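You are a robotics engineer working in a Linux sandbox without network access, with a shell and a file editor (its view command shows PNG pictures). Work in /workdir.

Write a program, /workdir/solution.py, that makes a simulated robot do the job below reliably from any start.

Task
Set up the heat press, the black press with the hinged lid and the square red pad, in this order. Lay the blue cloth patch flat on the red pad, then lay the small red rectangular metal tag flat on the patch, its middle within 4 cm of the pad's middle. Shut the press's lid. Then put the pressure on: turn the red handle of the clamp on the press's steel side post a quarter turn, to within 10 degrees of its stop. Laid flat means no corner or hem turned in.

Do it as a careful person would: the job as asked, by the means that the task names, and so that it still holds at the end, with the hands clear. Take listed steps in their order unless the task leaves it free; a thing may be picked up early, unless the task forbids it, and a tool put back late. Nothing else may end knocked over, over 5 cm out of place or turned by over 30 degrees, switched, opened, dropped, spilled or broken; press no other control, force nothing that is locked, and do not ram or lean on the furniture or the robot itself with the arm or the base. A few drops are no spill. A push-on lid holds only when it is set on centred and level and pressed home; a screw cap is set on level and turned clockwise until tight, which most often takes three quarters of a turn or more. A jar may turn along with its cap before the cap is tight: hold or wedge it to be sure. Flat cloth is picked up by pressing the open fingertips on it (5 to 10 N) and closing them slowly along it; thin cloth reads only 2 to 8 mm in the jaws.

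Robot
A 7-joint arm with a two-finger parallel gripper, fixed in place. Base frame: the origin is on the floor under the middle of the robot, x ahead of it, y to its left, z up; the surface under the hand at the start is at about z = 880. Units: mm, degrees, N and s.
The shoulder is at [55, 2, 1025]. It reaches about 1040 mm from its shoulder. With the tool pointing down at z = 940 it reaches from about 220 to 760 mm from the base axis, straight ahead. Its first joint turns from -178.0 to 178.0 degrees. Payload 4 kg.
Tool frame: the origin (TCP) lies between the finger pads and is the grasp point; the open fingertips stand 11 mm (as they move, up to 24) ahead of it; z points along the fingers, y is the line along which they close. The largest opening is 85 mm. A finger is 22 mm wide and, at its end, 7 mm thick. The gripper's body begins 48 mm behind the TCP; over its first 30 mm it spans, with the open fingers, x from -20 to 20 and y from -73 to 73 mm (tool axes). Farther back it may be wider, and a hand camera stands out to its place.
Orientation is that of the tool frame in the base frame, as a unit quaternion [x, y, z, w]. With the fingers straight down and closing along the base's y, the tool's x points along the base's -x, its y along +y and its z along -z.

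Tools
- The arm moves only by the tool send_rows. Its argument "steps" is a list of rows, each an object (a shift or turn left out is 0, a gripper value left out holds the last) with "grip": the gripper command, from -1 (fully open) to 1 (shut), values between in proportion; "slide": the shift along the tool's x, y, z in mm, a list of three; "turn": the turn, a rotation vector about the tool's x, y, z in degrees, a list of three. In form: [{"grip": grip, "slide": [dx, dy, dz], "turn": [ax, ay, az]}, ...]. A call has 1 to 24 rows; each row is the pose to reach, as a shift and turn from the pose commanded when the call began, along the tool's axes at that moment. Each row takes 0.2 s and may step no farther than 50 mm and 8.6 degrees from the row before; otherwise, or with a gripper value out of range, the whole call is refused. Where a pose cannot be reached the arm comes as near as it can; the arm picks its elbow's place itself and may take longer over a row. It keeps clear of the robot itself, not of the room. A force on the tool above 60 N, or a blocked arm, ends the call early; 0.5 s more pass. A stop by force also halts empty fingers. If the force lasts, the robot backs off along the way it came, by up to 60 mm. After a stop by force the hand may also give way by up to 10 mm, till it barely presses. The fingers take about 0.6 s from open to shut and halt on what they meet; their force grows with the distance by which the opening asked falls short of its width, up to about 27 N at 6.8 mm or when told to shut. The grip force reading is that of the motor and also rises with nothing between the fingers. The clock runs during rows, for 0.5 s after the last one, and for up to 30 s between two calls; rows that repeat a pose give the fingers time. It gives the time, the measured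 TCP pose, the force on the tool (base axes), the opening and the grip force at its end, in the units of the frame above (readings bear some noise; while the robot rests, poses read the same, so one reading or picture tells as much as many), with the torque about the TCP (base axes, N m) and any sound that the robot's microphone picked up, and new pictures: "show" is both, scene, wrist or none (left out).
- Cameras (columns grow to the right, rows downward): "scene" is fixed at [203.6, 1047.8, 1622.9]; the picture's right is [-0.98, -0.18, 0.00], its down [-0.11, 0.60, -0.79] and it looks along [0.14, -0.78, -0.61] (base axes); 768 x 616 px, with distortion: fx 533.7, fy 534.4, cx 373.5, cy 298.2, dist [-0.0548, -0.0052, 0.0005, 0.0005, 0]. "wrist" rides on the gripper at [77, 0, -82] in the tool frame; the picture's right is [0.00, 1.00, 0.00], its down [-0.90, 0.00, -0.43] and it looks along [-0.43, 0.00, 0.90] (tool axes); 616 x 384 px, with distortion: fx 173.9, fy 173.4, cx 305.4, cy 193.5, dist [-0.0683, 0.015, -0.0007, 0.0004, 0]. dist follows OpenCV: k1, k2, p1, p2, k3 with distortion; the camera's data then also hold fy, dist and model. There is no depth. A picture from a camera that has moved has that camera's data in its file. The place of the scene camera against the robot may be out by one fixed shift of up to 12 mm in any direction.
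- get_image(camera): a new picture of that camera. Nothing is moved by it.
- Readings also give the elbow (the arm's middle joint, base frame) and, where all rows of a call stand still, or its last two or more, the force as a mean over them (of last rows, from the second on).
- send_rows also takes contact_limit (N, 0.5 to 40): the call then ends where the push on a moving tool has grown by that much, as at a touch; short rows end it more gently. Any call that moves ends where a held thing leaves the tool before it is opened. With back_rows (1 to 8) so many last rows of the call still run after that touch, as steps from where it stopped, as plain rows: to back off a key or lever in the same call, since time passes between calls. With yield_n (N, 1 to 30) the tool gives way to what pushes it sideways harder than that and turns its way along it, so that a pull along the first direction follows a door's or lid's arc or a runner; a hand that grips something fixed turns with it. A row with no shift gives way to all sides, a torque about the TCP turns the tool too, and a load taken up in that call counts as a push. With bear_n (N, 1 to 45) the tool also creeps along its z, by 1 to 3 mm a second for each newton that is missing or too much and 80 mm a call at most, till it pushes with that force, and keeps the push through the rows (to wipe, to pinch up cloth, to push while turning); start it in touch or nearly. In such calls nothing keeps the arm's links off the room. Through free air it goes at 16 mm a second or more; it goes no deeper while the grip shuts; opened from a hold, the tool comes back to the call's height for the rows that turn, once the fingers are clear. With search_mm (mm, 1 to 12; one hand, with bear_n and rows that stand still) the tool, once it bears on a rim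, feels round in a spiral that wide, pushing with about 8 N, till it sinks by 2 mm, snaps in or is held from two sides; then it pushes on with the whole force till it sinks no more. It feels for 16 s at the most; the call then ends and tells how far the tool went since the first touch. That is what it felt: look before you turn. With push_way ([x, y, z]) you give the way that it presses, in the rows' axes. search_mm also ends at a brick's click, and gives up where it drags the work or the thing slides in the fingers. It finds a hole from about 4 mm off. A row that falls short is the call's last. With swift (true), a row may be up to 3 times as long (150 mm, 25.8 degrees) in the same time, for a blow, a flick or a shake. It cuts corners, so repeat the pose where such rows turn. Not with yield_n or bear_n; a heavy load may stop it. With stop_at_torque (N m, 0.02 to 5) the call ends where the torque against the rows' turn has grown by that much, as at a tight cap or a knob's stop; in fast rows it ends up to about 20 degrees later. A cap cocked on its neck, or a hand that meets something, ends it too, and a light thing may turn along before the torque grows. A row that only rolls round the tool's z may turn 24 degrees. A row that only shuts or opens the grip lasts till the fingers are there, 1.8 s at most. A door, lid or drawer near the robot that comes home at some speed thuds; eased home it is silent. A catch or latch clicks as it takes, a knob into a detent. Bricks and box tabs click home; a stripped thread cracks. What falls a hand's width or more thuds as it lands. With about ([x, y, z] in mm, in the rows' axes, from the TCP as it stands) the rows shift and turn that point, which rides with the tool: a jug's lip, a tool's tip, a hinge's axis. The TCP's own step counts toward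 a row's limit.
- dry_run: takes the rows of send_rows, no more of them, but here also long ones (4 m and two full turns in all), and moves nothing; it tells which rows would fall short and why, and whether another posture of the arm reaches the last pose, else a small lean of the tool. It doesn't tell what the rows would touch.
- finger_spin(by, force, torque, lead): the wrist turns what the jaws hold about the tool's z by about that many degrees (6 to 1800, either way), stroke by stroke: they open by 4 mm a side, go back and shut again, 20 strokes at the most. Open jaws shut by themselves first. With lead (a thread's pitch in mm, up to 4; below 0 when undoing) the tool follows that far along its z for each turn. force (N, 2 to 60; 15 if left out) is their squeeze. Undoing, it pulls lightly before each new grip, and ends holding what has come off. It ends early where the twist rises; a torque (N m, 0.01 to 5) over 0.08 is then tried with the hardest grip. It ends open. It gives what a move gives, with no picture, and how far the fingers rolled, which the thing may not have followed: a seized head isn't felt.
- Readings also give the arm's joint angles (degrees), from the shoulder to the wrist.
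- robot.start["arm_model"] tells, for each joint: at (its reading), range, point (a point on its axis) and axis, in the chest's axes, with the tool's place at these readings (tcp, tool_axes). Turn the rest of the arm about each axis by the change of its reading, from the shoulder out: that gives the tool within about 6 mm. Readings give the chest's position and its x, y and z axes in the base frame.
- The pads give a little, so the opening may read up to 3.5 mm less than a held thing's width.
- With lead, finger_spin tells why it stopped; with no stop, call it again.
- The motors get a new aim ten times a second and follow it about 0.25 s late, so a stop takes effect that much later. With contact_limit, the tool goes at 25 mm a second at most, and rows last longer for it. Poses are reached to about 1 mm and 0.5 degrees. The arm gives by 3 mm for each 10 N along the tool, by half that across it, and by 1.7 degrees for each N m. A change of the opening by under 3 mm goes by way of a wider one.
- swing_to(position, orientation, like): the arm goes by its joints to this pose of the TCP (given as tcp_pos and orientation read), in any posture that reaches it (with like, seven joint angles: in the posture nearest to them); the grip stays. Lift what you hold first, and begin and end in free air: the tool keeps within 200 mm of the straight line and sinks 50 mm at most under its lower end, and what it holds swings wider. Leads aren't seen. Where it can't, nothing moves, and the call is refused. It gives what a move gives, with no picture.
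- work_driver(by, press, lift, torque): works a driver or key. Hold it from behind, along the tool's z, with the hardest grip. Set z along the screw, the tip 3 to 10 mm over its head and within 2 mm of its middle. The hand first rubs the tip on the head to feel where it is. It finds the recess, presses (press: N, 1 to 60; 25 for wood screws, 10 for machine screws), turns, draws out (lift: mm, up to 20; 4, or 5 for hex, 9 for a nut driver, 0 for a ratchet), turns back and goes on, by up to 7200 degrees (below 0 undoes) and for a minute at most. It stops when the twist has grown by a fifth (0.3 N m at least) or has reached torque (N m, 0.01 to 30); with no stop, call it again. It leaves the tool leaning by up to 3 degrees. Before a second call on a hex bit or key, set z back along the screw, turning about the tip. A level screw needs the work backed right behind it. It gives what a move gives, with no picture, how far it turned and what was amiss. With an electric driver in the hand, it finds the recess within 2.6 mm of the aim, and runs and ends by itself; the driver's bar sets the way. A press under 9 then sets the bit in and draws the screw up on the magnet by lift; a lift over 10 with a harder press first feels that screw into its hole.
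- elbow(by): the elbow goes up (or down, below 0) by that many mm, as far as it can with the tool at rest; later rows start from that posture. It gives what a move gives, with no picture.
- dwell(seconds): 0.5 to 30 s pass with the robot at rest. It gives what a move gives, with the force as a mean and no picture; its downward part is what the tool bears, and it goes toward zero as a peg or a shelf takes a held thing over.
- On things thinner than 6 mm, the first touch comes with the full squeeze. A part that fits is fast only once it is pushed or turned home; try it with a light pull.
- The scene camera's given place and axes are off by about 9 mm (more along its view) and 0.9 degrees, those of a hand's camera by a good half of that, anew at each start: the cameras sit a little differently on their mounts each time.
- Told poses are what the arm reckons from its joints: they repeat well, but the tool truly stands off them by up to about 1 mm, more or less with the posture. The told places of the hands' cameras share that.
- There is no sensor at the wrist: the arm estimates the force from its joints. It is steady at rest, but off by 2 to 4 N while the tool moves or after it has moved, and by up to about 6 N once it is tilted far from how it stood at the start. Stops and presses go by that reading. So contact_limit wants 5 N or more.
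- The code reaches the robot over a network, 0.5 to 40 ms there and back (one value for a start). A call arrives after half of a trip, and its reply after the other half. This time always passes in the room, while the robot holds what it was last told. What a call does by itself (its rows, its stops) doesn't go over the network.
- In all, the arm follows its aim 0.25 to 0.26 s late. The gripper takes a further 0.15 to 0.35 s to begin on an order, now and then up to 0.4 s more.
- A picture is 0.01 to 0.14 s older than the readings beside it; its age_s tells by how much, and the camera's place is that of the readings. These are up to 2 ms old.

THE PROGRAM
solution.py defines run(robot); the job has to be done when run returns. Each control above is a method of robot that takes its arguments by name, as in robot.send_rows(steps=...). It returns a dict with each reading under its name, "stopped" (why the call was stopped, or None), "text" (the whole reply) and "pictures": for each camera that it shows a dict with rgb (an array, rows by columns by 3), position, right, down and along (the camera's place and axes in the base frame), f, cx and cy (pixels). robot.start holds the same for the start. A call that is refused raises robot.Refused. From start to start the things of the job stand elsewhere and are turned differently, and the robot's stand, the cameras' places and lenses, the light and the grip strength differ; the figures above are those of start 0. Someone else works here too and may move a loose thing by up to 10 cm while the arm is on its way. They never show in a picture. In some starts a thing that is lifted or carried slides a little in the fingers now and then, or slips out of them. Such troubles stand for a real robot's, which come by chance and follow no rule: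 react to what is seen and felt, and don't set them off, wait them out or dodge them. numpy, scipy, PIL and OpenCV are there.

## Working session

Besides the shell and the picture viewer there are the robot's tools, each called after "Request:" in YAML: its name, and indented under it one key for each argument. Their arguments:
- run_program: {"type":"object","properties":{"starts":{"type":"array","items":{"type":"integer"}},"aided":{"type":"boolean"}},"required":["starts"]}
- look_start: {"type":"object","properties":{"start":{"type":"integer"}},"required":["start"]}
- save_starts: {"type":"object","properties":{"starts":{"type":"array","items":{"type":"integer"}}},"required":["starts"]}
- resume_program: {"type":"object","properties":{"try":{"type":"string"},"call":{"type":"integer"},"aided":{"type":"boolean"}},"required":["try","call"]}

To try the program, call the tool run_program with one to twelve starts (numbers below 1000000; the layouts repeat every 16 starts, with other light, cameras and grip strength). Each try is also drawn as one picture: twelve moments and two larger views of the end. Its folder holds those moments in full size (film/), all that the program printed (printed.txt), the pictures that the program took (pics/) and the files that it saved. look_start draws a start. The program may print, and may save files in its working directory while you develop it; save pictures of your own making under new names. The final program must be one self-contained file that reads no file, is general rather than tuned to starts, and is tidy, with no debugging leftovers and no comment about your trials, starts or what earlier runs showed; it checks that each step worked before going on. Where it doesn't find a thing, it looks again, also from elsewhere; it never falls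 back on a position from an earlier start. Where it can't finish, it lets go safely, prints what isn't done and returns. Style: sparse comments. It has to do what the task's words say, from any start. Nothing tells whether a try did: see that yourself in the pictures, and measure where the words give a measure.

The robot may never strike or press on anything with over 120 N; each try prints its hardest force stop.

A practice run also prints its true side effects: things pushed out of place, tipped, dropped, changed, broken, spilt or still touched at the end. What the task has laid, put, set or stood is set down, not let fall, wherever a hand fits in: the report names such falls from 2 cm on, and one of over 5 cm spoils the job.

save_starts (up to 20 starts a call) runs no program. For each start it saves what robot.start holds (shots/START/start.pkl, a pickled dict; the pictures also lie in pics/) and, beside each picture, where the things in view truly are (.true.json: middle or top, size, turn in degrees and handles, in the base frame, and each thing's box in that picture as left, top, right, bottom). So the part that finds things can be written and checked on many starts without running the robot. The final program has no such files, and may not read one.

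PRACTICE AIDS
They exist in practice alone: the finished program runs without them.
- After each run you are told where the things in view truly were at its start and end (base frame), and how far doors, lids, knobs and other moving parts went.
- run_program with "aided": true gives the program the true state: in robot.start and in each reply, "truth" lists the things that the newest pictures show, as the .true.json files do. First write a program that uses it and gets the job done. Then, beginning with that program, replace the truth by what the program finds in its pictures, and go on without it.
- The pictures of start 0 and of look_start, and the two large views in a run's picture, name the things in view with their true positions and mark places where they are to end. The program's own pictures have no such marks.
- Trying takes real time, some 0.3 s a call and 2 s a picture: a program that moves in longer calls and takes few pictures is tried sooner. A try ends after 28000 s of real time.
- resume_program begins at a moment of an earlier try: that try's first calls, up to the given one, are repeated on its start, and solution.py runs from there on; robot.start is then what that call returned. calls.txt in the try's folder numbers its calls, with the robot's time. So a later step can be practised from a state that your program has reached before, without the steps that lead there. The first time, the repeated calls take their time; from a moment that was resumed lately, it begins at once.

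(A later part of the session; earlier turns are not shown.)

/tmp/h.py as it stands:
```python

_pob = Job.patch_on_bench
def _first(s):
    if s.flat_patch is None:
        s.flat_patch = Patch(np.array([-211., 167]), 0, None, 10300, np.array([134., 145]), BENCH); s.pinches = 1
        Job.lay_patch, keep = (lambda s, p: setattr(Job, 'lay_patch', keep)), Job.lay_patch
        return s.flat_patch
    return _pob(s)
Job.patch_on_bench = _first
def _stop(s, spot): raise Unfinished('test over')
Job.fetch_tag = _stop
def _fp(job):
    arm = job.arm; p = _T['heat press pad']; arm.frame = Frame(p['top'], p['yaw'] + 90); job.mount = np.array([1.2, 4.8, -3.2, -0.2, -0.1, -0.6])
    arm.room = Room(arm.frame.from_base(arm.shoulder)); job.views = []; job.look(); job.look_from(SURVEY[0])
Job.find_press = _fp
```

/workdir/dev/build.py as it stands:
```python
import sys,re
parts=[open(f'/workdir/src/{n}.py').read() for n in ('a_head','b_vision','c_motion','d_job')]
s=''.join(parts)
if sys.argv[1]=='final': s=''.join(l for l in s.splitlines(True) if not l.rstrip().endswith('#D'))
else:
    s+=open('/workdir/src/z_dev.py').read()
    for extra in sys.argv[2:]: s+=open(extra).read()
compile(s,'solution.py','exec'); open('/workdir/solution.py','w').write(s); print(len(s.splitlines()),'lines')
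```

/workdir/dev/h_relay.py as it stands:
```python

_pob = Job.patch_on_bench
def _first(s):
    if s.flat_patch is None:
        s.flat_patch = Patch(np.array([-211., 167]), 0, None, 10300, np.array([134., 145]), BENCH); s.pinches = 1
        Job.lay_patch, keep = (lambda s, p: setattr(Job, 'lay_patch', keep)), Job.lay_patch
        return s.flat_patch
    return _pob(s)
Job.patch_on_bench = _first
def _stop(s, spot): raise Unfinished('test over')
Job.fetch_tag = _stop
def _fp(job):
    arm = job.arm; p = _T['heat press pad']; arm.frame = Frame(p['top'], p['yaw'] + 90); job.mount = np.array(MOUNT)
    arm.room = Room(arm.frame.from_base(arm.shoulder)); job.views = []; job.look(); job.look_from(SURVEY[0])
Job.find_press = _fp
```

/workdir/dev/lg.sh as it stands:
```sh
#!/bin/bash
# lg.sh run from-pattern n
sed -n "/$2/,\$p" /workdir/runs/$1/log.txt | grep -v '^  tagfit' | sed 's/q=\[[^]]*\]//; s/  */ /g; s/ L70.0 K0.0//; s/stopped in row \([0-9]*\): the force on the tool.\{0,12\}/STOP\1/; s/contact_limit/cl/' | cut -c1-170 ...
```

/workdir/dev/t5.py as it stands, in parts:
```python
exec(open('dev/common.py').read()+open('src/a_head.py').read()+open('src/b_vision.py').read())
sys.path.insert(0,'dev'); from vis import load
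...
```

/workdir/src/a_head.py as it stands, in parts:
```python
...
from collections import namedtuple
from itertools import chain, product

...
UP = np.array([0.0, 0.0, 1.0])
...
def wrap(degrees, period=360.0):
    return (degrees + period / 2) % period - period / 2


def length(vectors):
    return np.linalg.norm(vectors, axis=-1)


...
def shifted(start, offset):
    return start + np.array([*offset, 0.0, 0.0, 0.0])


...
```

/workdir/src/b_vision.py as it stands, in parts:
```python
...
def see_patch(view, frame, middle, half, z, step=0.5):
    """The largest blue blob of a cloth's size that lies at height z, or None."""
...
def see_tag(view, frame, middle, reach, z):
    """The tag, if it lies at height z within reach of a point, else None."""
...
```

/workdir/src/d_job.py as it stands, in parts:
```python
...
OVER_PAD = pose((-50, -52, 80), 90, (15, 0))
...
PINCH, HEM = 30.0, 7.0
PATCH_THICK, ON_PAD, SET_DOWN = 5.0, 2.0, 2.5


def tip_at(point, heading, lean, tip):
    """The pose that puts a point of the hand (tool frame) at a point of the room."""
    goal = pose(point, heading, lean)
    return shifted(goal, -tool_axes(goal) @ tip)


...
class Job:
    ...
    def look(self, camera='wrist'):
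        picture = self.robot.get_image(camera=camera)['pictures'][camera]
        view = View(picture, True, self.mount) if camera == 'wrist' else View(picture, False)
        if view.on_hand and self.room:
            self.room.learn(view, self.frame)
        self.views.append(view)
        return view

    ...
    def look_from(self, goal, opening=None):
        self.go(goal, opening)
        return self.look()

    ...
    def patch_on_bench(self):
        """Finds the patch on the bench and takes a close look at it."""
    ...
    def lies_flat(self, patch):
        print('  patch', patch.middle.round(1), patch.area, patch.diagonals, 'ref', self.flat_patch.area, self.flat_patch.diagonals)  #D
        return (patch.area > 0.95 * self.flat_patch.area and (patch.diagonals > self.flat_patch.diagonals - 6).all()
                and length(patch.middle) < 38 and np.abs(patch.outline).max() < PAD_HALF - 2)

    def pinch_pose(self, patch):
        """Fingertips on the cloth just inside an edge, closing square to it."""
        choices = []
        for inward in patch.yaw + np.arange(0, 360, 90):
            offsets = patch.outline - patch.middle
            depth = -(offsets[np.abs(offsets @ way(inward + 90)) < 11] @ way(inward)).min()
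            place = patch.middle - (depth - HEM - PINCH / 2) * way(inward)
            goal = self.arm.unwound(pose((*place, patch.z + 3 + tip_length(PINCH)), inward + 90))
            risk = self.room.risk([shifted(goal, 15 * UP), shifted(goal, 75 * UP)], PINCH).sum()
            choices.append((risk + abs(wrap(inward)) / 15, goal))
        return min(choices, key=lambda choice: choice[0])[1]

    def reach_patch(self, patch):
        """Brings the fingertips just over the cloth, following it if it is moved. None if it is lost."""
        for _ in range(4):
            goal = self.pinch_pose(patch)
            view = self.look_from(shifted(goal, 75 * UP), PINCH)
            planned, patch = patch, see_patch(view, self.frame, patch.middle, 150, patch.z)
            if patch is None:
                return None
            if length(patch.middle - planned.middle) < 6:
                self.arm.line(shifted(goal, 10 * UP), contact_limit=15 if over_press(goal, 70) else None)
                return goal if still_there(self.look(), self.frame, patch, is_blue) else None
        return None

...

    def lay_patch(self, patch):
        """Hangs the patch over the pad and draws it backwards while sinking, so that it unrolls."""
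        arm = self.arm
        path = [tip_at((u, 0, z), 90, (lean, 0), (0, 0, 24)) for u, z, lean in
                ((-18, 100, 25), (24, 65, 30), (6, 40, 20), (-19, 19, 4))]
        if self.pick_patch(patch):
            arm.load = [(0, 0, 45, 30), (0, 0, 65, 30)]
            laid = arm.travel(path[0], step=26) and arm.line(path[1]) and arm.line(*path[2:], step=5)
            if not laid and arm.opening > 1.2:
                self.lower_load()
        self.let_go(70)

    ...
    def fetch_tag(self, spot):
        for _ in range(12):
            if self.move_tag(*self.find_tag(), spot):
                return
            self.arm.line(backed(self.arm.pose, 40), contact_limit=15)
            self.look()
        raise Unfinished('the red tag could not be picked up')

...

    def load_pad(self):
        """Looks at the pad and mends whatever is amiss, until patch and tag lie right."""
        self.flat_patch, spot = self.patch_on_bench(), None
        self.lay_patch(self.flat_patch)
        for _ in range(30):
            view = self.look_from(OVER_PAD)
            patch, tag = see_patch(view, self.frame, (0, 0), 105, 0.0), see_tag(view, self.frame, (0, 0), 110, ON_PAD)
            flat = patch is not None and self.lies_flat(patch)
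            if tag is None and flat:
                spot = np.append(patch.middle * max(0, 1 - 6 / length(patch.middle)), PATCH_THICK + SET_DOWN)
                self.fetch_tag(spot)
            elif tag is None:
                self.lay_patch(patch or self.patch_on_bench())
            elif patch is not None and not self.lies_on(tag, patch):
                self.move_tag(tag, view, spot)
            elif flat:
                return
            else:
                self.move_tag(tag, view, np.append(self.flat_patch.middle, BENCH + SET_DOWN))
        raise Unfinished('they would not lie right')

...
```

```bash
cd /workdir && cat dev/h_retry.py; grep -n "patch\|touch" runs/019_start31/log.txt | head -30 | cut -c1-160; sed -n '/\[26\]/,/\[56\]/p' runs/019_start31/log.txt | grep -v tagfit | sed 's/q=\[[^]]*\]//; s/  */ /g; s/ L70.0 K0.0//' | cut -c1-150
```

```text
# ---- forced interruptions
_send = Arm.send
_left = {'tag': 2, 'lid': 1, 'clamp': 1}
def _cutting(s, poses, opening=None, contact_limit=None):
    import sys
    caller = sys._getframe(1).f_code.co_name
    rng = np.random.default_rng(int(np.asarray(s.robot.start['pictures']['scene']['rgb']).sum()) + sum(_left.values()))
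    kind = {'shut_lid': 'lid', 'turn_clamp': 'clamp'}.get(caller)
    if kind and _left[kind]:
        _left[kind] -= 1
        _send(s, poses[:int(rng.integers(5, len(poses) - 1))]); print('SUM cut', kind, _state()); return False
    if len(s.load) == 1 and _left['tag'] and len(poses) > 6 and not contact_limit and over_press(poses[-1]):
        _left['tag'] -= 1
        size = np.abs(poses[:, :2]).max(1); want = rng.uniform(55, 105)
        cut = max(int(np.argmax(size < want)), 1)
        stop = poses[cut - 1] + (poses[cut] - poses[cut - 1]) * np.clip((size[cut - 1] - want) / (size[cut - 1] - size[cut]), 0, 1)
        _send(s, np.array([*poses[:cut], stop]), opening)
        s.jaws(s.opening + 12); s.jaws(s.opening - 24); s.jaws(s.opening - 4)
        print('SUM fell', stop.round(), _state())
        return False
    return _send(s, poses, opening, contact_limit)
Arm.send = _cutting
31:  touch [ 0.3  0.6  2.5  0.2 -0.3 -0.2]
44:  patch [ 2.7 -5. ] 9202.875 [123.7 142.6] ref 10572.125774383429 [136.3 147.3]
53:  touch [ 0.5 -0.6  2.4  0.   0.1 -0.1]
66:  patch [-0.7 -2.9] 7544.125 [115.  135.5] ref 10572.125774383429 [136.3 147.3]
75:  touch [ 0.3 -0.8  4.4  0.1 -0.2  0.1]
88:  patch [ 0.9 -3.3] 7428.375 [114.6 132.4] ref 10572.125774383429 [136.3 147.3]
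101:  touch [-0.6 -0.2 69.8  0.1  1.8  0.3]
110:  patch [ 0.  -3.3] 7382.125 [114.2 131.9] ref 10572.125774383429 [136.3 147.3]
119:  touch [-1.2  0.9 75.1  0.5  1.2  0.4]
128:  patch [ 0.7 -3.3] 7390.25 [114.2 132.7] ref 10572.125774383429 [136.3 147.3]
141:  touch [ 0.9 -0.7  4.6 -0.4 -0.6 -0.2]
154:  patch [-2.5 -0.9] 7490.5 [116.2 132.2] ref 10572.125774383429 [136.3 147.3]
163:  touch [ 0.6 -0.   3.8  0.4 -0.1  0.4]
176:  patch [-2.2 -1.9] 7501.125 [114.9 132.6] ref 10572.125774383429 [136.3 147.3]
185:  touch [ 0.3 -0.1  4.2  0.2 -0.1  0.2]
198:  patch [-0.5 -2.3] 7468.25 [114.5 132.6] ref 10572.125774383429 [136.3 147.3]
207:  touch [-0.1 -0.2  4.4 -0.3  0.3 -0. ]
220:  patch [-1.2 -3.2] 7550.5 [115.7 133. ] ref 10572.125774383429 [136.3 147.3]
229:  touch [-0.1 -0.   3.8  0.2 -0.4 -0.1]
242:  patch [-0.8 -0.6] 7521.625 [115.6 133.3] ref 10572.125774383429 [136.3 147.3]
251:  touch [ 0.3  0.1  4.3  0.2 -0.2 -0.1]
264:  patch [-2.5 -2. ] 7498.875 [115.6 132.6] ref 10572.125774383429 [136.3 147.3]
273:  touch [ 0.2 -0.5  4.1 -0.  -0.  -0.5]
286:  patch [-0.5 -1. ] 7556.375 [115.9 132.4] ref 10572.125774383429 [136.3 147.3]
295:  touch [ 0.8 -0.2  4.4 -0.  -0.2  0. ]
308:  patch [ 0.9 -1.8] 7580.75 [116.3 132.4] ref 10572.125774383429 [136.3 147.3]
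317:  touch [ 0.4  1.   4.2 -0.1 -0.2  0. ]
330:  patch [-0.6 -1.7] 7552.875 [115.6 131.6] ref 10572.125774383429 [136.3 147.3]
339:  touch [ 0.5 -0.   4.  -0.2  0.   0. ]
352:  patch [ 1.  -1.5] 7606.25 [116.3 131.5] ref 10572.125774383429 [136.3 147.3]
[26] send_3 t=52 p=[ 561 211 1053] F=[ 1 0 -1] o=30.0 
[27] send_1 {'contact_limit': 14} t=53 p=[ 573 227 1052] F=[0 0 0] o=30.0 
[28] pic wrist 
[29] send_3 {'contact_limit': 15} t=57 p=[573 226 986] F=[1 2 1] o=30.0 C[-2,-4,3]1.0 T[-127,439,-71]y-129t0
[30] pic wrist 
 still 3830 3859 4734
[31] send_11 {'contact_limit': 6} t=59 p=[574 226 979] F=[-1 0 3] o=30.0 stopped in row 7: the force on the tool changed by 
 touch [ 0.5 -0.6 2.4 0. 0.1 -0.1]
[32] send_14 {'bear_n': 7} t=64 p=[574 227 980] F=[0 0 7] o=4.8 C[-5,-4,6]0.77 T[-127,439,-71]y-129t0
[33] send_7 t=66 p=[ 598 224 1065] F=[ 1 0 -1] o=4.5 C[24,-5,76]0.39 T[-127,439,-71]y-129t0
travel [-28. 0. 122. 90. 25. 0.] 2 gap,spare [38, 167]
[34] send_2 t=66 p=[ 558 230 1072] F=[1 0 0] o=4.5 C[-16,0,83]0.41 T[-127,439,-71]y-129t0
[35] send_3 t=68 p=[ 598 231 1035] F=[1 0 0] o=4.5 C[27,2,46]0.4 T[-127,439,-71]y-129t0
[36] send_12 t=71 p=[565 229 994] F=[2 1 0] o=4.5 C[-6,-1,12]0.6 T[-127,439,-71]y-129t0
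[37] send_3 t=72 p=[565 230 994] F=[1 0 0] o=70.0 C[-7,-1,7]0.74 T[-127,439,-71]y-129t0
[38] send_3 t=74 p=[ 562 230 1039] F=[1 1 0] o=70.3 
travel [-50. -52. 80. 90. 15. 0.] 2 gap,spare [31, 145]
[39] send_2 t=75 p=[ 536 178 1030] F=[0 0 0] o=70.0 
[40] pic wrist 
 patch [-0.7 -2.9] 7544.125 [115. 135.5] ref 10572.125774383429 [136.3 147.3]
travel [-14. -2. 102. 87. 0. 0.] 3 gap,spare [0, 67]
[41] send_2 t=76 p=[ 561 211 1044] F=[ 0 -1 0] o=30.5 
[42] send_1 {'contact_limit': 14} t=78 p=[ 572 228 1052] F=[0 0 1] o=30.5 
[43] pic wrist 
[44] send_3 {'contact_limit': 15} t=81 p=[572 227 987] F=[0 1 1] o=30.5 C[-7,-1,6]0.75 T[-127,439,-71]y-129t0
[45] pic wrist 
 still 3711 3769 4434
[46] send_12 {'contact_limit': 6} t=83 p=[572 227 981] F=[1 0 2] o=30.5 stopped in row 7: the force on the tool changed by C[-8,-1,5]0.74 T[-127,439,-
 touch [ 0.3 -0.8 4.4 0.1 -0.2 0.1]
[47] send_14 {'bear_n': 7} t=88 p=[571 228 981] F=[-1 2 7] o=8.4 C[-10,0,7]0.57 T[-127,439,-71]y-129t0
[48] send_7 t=90 p=[ 597 226 1067] F=[ 2 -1 -1] o=7.6 C[25,-3,86]0.39 T[-127,439,-71]y-129t0
travel [-28. 0. 122. 90. 25. 0.] 2 gap,spare [38, 167]
[49] send_2 t=91 p=[ 558 230 1072] F=[ 1 -1 0] o=7.6 C[-14,1,92]0.37 T[-127,439,-71]y-129t0
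[50] send_3 t=92 p=[ 599 230 1036] F=[ 0 -1 0] o=7.6 C[29,1,56]0.41 T[-127,439,-71]y-129t0
[51] send_12 t=95 p=[565 230 994] F=[0 1 0] o=6.7 C[-13,1,14]0.5 T[-127,439,-71]y-129t0
[52] send_3 t=97 p=[565 229 994] F=[0 1 1] o=70.3 C[-5,-1,7]0.73 T[-127,439,-71]y-129t0
[53] send_3 t=98 p=[ 562 230 1039] F=[ 0 0 -1] o=70.3 
travel [-50. -52. 80. 90. 15. 0.] 2 gap,spare [31, 145]
[54] send_2 t=99 p=[ 536 178 1030] F=[ 1 0 -1] o=70.3 
[55] pic wrist 
 patch [ 0.9 -3.3] 7428.375 [114.6 132.4] ref 10572.125774383429 [136.3 147.3]
travel [-12. -1. 102. 80. 0. 0.] 5 gap,spare [-7, 65]
[56] send_4 t=101 p=[ 564 216 1052] F=[1 1 0] o=30.5 
```

```bash
cd /workdir && cp -r src /tmp/src_before_fix && python3 - <<'E'
import re
p='src/d_job.py'; s=open(p).read()

s=s.replace("""PATCH_THICK, ON_PAD, SET_DOWN = 5.0, 2.0, 2.5
""","""PATCH_THICK, ON_PAD, SET_DOWN = 5.0, 2.0, 2.5

# Ways of the fingertips (u, z, lean) that unroll the patch, the pinched edge ending in front or at the back.
UNROLL = [(-18, 100, 25), (24, 65, 30), (6, 40, 20), (-19, 19, 4)]
TURN_OVER = [(-70, 100, 5), (-70, 55, 5), (-25, 42, 15), (12, 24, 25)]
""")
s=s.replace('''    def lay_patch(self, patch):
        """Hangs the patch over the pad and draws it backwards while sinking, so that it unrolls."""
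        arm = self.arm
        path = [tip_at((u, 0, z), 90, (lean, 0), (0, 0, 24)) for u, z, lean in
                ((-18, 100, 25), (24, 65, 30), (6, 40, 20), (-19, 19, 4))]
''','''    def lay_patch(self, patch, stations=UNROLL):
        """Hangs the patch over the pad and draws it along while sinking."""
        arm, path = self.arm, [tip_at((u, 0, z), 90, (lean, 0), (0, 0, 24)) for u, z, lean in stations]
''')
s=s.replace('''    def load_pad(self):
        """Looks at the pad and mends whatever is amiss, until patch and tag lie right."""
        self.flat_patch, spot = self.patch_on_bench(), None
        self.lay_patch(self.flat_patch)
        for _ in range(30):
            view = self.look_from(OVER_PAD)
            patch, tag = see_patch(view, self.frame, (0, 0), 105, 0.0), see_tag(view, self.frame, (0, 0), 110, ON_PAD)
            flat = patch is not None and self.lies_flat(patch)
            if tag is None and flat:
                spot = np.append(patch.middle * max(0, 1 - 6 / length(patch.middle)), PATCH_THICK + SET_DOWN)
                self.fetch_tag(spot)
            elif tag is None:
                self.lay_patch(patch or self.patch_on_bench())
''','''    def look_at_pad(self):
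        """The picture, and the patch on the pad. A crease is given time to sink."""
        view = self.look_from(OVER_PAD)
        patch = see_patch(view, self.frame, (0, 0), 105, 0.0)
        if patch is not None and not self.lies_flat(patch):
            self.robot.dwell(seconds=10)
            view = self.look()
            patch = see_patch(view, self.frame, (0, 0), 105, 0.0)
        return view, patch

    def load_pad(self):
        """Looks at the pad and mends whatever is amiss, until patch and tag lie right."""
        self.flat_patch, spot, mends = self.patch_on_bench(), None, cycle([UNROLL, TURN_OVER])
        self.lay_patch(self.flat_patch)
        for _ in range(30):
            view, patch = self.look_at_pad()
            tag = see_tag(view, self.frame, (0, 0), 110, ON_PAD)
            flat = patch is not None and self.lies_flat(patch)
            if tag is None and flat:
                spot = np.append(patch.middle * max(0, 1 - 6 / length(patch.middle)), PATCH_THICK + SET_DOWN)
                self.fetch_tag(spot)
            elif tag is None and patch is None:
                self.lay_patch(self.patch_on_bench())
            elif tag is None:
                self.lay_patch(patch, next(mends))
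''')
# goal from the fresh view
s=s.replace('''            planned, patch = patch, see_patch(view, self.frame, patch.middle, 150, patch.z)
            if patch is None:
                return None
            if length(patch.middle - planned.middle) < 6:
                self.arm.line''','''            patch = see_patch(view, self.frame, patch.middle, 150, patch.z)
            if patch is None:
                return None
            planned, goal = goal, self.pinch_pose(patch, goal[3])
            if length(goal[:3] - planned[:3]) < 6:
                self.arm.line''')
s=s.replace('''        for _ in range(4):
            goal = self.pinch_pose(patch)
            view = self.look_from(shifted(goal, 75 * UP), PINCH)
''','''        goal = self.pinch_pose(patch, 90)
        for _ in range(4):
            view = self.look_from(shifted(goal, 75 * UP), PINCH)
''')
s=s.replace('''    def pinch_pose(self, patch):
        """Fingertips on the cloth just inside an edge, closing square to it."""''','''    def pinch_pose(self, patch, heading):
        """Fingertips on the cloth just inside an edge, closing square to it, near that heading if it is safe."""''')
s=s.replace("choices.append((risk + abs(wrap(inward)) / 15, goal))","choices.append((risk + abs(wrap(goal[3] - heading)) / 15, goal))")
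open(p,'w').write(s)
p='src/a_head.py'; s=open(p).read()
s=s.replace("import chain, product","import chain, cycle, product"); open(p,'w').write(s)
E
sed -i 's/; s.pinches = 1//' dev/h_relay.py
sed 's/MOUNT/[4.7,5.3,5.1,-0.2,0.3,-0.2]/' dev/h_relay.py > /tmp/h.py && cat >> /tmp/h.py <<'E'

import itertools
def cycle(l): return itertools.islice(itertools.cycle(l), 1, 6)
E
python3 dev/build.py dev /tmp/h.py
```

```text
1027 lines
```

Request:
resume_program:
  try: "019_start31"
  call: 39
  aided: true

```text
start 31: the program ran to its end; ended at 139 s after 32 calls; force stops 0; side effects: heatpress lid is still touched; picture: runs/020_start31/film.png
truly, at the start (base frame, mm): blue cloth patch middle [374.0, 397.0, 883.0], its own corners [[324.0, 451.0, 883.0], [324.0, 352.0, 886.0], [422.0, 344.0, 884.0], [422.0, 443.0, 885.0]], 100% lying open; heat press pad top [585.0, 230.0, 952.0], turned -90.0 degrees; red aluminium tag middle [458.0, 669.0, 881.0], turned -129.0 degrees; heat press lid middle [680.0, 230.0, 1102.0], turned to 70.0 degrees (shut 0.0, open 70.0); heat press clamp lever middle [526.0, 69.0, 1014.0], turned to 0.0 degrees (shut 0.0, open 90.0); heat press clamp sleeve middle [530.0, 114.0, 1024.0], slid to -0.0 (shut 0.0, open 10.0); red failed print middle [390.0, -125.0, 893.0], turned -88.0 degrees; swarf brush middle [500.0, 30.0, 897.0], turned -90.0 degrees; yellow failed print middle [390.0, -175.0, 893.0], turned -87.0 degrees; heat press power switch middle [467.0, 145.0, 915.0], turned to -0.0 degrees (shut 0.0, open 24.0); scrap granulator lid middle [624.0, -160.0, 1106.0], turned to -0.0 degrees (shut 0.0, open 100.0); failed prints tray middle [390.0, -200.0, 889.0], turned -90.0 degrees; green failed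 print middle [390.0, -225.0, 893.0], turned -91.0 degrees; heat press heat dial middle [462.0, 210.0, 917.0], turned to 0.0 degrees (shut 0.0, open 240.0); white failed print middle [390.0, -275.0, 893.0], turned -96.0 degrees; scrap granulator flake box middle [621.0, -160.0, 915.0], slid to 0.0 (shut 0.0, open 100.0)
truly, at the end (base frame, mm): blue cloth patch middle [609.0, 228.0, 963.0], its own corners [[601.0, 291.0, 959.0], [614.0, 193.0, 958.0], [631.0, 166.0, 958.0], [655.0, 262.0, 958.0]], 72% lying open; heat press pad top [587.0, 230.0, 956.0], turned -90.0 degrees; red aluminium tag middle [458.0, 669.0, 881.0], turned -129.0 degrees; heat press lid middle [686.0, 230.0, 1104.0], turned to 70.0 degrees (shut 0.0, open 70.0); heat press clamp lever middle [529.0, 69.0, 1020.0], turned to 0.0 degrees (shut 0.0, open 90.0); heat press clamp sleeve middle [533.0, 114.0, 1029.0], slid to -0.0 (shut 0.0, open 10.0); heat press middle [612.0, 227.0, 970.0], turned -90.0 degrees; heat press heat dial middle [463.0, 210.0, 924.0], turned to 0.0 degrees (shut 0.0, open 240.0); heat press power switch middle [468.0, 145.0, 922.0], turned to -0.0 degrees (shut 0.0, open 24.0); swarf brush middle [500.0, 30.0, 897.0], turned -90.0 degrees; white cloth patch middle [374.0, 267.0, 883.0], its own corners [[324.0, 321.0, 884.0], [324.0, 222.0, 883.0], [422.0, 214.0, 883.0], [423.0, 313.0, 883.0]], 100% lying open; heat press plug middle [858.0, 180.0, 980.0], turned -90.0 degrees; heat press cord middle [812.0, 199.0, 900.0]; twelve millimetre spanner middle [853.0, 350.0, 1325.0], turned -90.0 degrees; scrap granulator lid middle [624.0, -160.0, 1106.0], turned to -0.0 degrees (shut 0.0, open 100.0); eleven millimetre spanner middle [853.0, 450.0, 1331.0], turned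 -90.0 degrees
truly, parts that move: heat press lid turns from 0 (shut) to 70 (open) degrees: 70 at the start, 70 to 70 on the way, 70 at the end; heat press clamp lever turns from 0 (shut) to 90 (open) degrees: 0 at the start, 0 to 0 on the way, 0 at the end; heat press clamp sleeve slides from 0 (shut) to 10 (open) mm: -0 at the start, -0 to -0 on the way, -0 at the end; heat press power switch turns from 0 (shut) to 24 (open) degrees: -0 at the start, -0 to -0 on the way, -0 at the end; scrap granulator lid turns from 0 (shut) to 100 (open) degrees: -0 at the start, -0 to -0 on the way, -0 at the end; heat press heat dial turns from 0 (shut) to 240 (open) degrees: 0 at the start, 0 to 0 on the way, 0 at the end; scrap granulator flake box slides from 0 (shut) to 100 (open) mm: 0 at the start, 0 to 0 on the way, 0 at the end; badge press lever turns from 0 (shut) to 80 (open) degrees: -0 at the start, -0 to -0 on the way, -0 at the end
Not done: lay the patch and the tag; shut the lid; turn the clamp (the way was blocked).
SUM end C[22,-2,7]0.72 T[-129,439,-75]y-129t0 L70.0 K0.0 cpu 1
```

```bash
cd /workdir && dev/lg.sh 020_start31 '' 70
```

```text
sed: -e expression #1, char 0: no previous regular expression
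```

View /workdir/runs/020_start31/film.png

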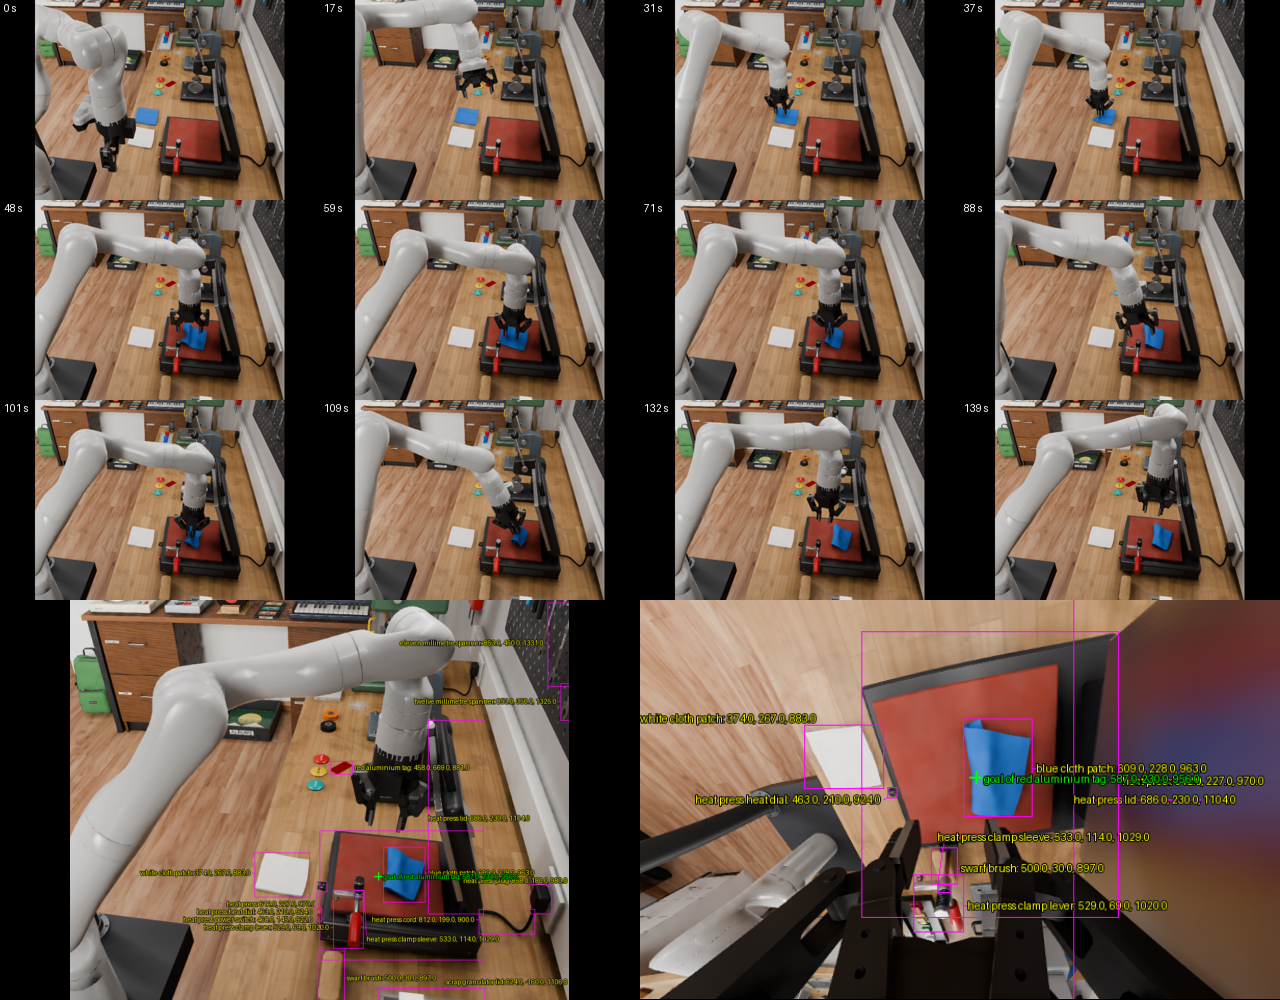

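```bash
cd /workdir && dev/lg.sh 020_start31 '.' 70; ls runs/020_start31/film
```

```text
[1] pic wrist C[-7,-1,7]0.74 T[-127,439,-71]y-129t0
travel [-135. -55. 150. 90. 10. 0.] 4 gap,spare [44, 147]
[2] send_4 t=76 p=[ 450 175 1102] F=[ 2 -1 0] o=70.3 
[3] pic wrist 
travel [-50. -52. 80. 90. 15. 0.] 4 gap,spare [31, 164]
[4] send_4 t=78 p=[ 535 178 1031] F=[0 1 0] o=70.3 
[5] pic wrist 
 patch [-0.6 -3. ] 7396.75 [114.1 134.2] ref 10300 [134. 145.]
[6] dwell0 t=88 p=[ 535 178 1031] F=[0 0 0] o=70.3 
[7] pic wrist 
 patch [-0.6 -3.1] 7391.75 [114.1 134.2] ref 10300 [134. 145.]
travel [-13. -3. 102. 88. 0. 0.] 4 gap,spare [0, 67]
[8] send_3 t=90 p=[ 559 212 1054] F=[2 0 1] o=30.5 
[9] send_1 {'cl': 14} t=92 p=[ 572 227 1054] F=[1 0 0] o=30.5 
[10] pic wrist 
[11] send_3 {'cl': 15} t=95 p=[571 228 988] F=[-1 1 1] o=30.5 C[-7,-1,6]0.75 T[-127,439,-71]y-129t0
[12] pic wrist 
 still 3623 3686 4404
[13] send_11 {'cl': 6} t=97 p=[571 228 981] F=[0 1 3] o=30.5 STOP7C[-8,0,5]0.74 T[-127,439,-71]y-129t0
 touch [ 0.4 0.1 2.7 -0.2 -0.1 0.1]
[14] send_14 {'bear_n': 7} t=101 p=[571 228 982] F=[0 1 6] o=8.1 C[-10,0,7]0.56 T[-127,439,-71]y-129t0
[15] send_7 t=103 p=[ 596 228 1068] F=[ 1 0 -1] o=7.3 C[25,-2,88]0.4 T[-127,439,-71]y-129t0
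travel [-72. 0. 124. 90. 5. 0.] 4 gap,spare [35, 119]
[16] send_4 t=104 p=[ 513 230 1076] F=[0 1 0] o=6.7 C[-66,1,94]0.42 T[-127,439,-71]y-129t0
[17] send_2 t=105 p=[ 513 229 1031] F=[0 0 0] o=6.7 C[-66,0,48]0.42 T[-127,439,-71]y-129t0
[18] send_17 t=109 p=[586 230 997] F=[ 0 -1 -1] o=6.4 C[15,0,18]0.49 T[-127,439,-71]y-129t0
[19] send_3 t=111 p=[587 230 997] F=[ 1 0 -2] o=70.3 C[22,-2,7]0.7 T[-127,439,-71]y-129t0
[20] send_3 t=112 p=[ 568 230 1039] F=[ 1 -1 -1] o=70.3 
travel [-50. -52. 80. 90. 15. 0.] 2 gap,spare [31, 172]
[21] send_2 t=113 p=[ 535 178 1032] F=[1 0 0] o=70.3 
[22] pic wrist 
 patch [28.8 -4.3] 7071.0 [111. 130.5] ref 10300 [134. 145.]
[23] dwell0 t=124 p=[ 535 178 1032] F=[2 0 1] o=70.3 
[24] pic wrist 
 patch [28.9 -4.3] 7079.625 [111. 130.5] ref 10300 [134. 145.]
travel [ 18. -2. 102. 80. 0. 0.] 5 gap,spare [-30, 42]
[25] send_3 t=126 p=[ 570 203 1053] F=[0 0 1] o=30.5 
[26] send_2 {'cl': 14} t=128 p=[ 586 217 1054] F=[-3 1 2] o=30.5 STOP2
[27] send_3 {'cl': 20} t=130 p=[ 580 217 1069] F=[-2 2 1] o=30.5 STOP3
travel [ 18. -2. 102. 80. 0. 0.] 10 gap,spare [-30, 42]
[28] send_8 t=132 p=[ 545 227 1058] F=[ 0 0 -1] o=30.5 
[29] send_2 {'cl': 14} t=134 p=[ 583 228 1057] F=[-1 0 1] o=30.5 STOP2
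[30] send_3 {'cl': 20} t=136 p=[ 578 227 1066] F=[0 0 0] o=30.5 STOP3
[31] send_3 t=138 p=[ 576 228 1063] F=[-4 0 -3] o=44.8 
[32] send_3 t=139 p=[ 570 230 1096] F=[-17 0 -21] o=42.3 C[22,-2,7]0.72 T[-129,439,-75]y-129t0
Not done: lay the patch and the tag; shut the lid; turn the clamp (the way was blocked).
SUM end C[22,-2,7]0.72 T[-129,439,-75]y-129t0 cpu 1
00_0s.png
01_17s.png
02_31s.png
03_37s.png
04_48s.png
05_59s.png
06_71s.png
07_88s.png
08_101s.png
09_109s.png
10_132s.png
11_139s.png
```

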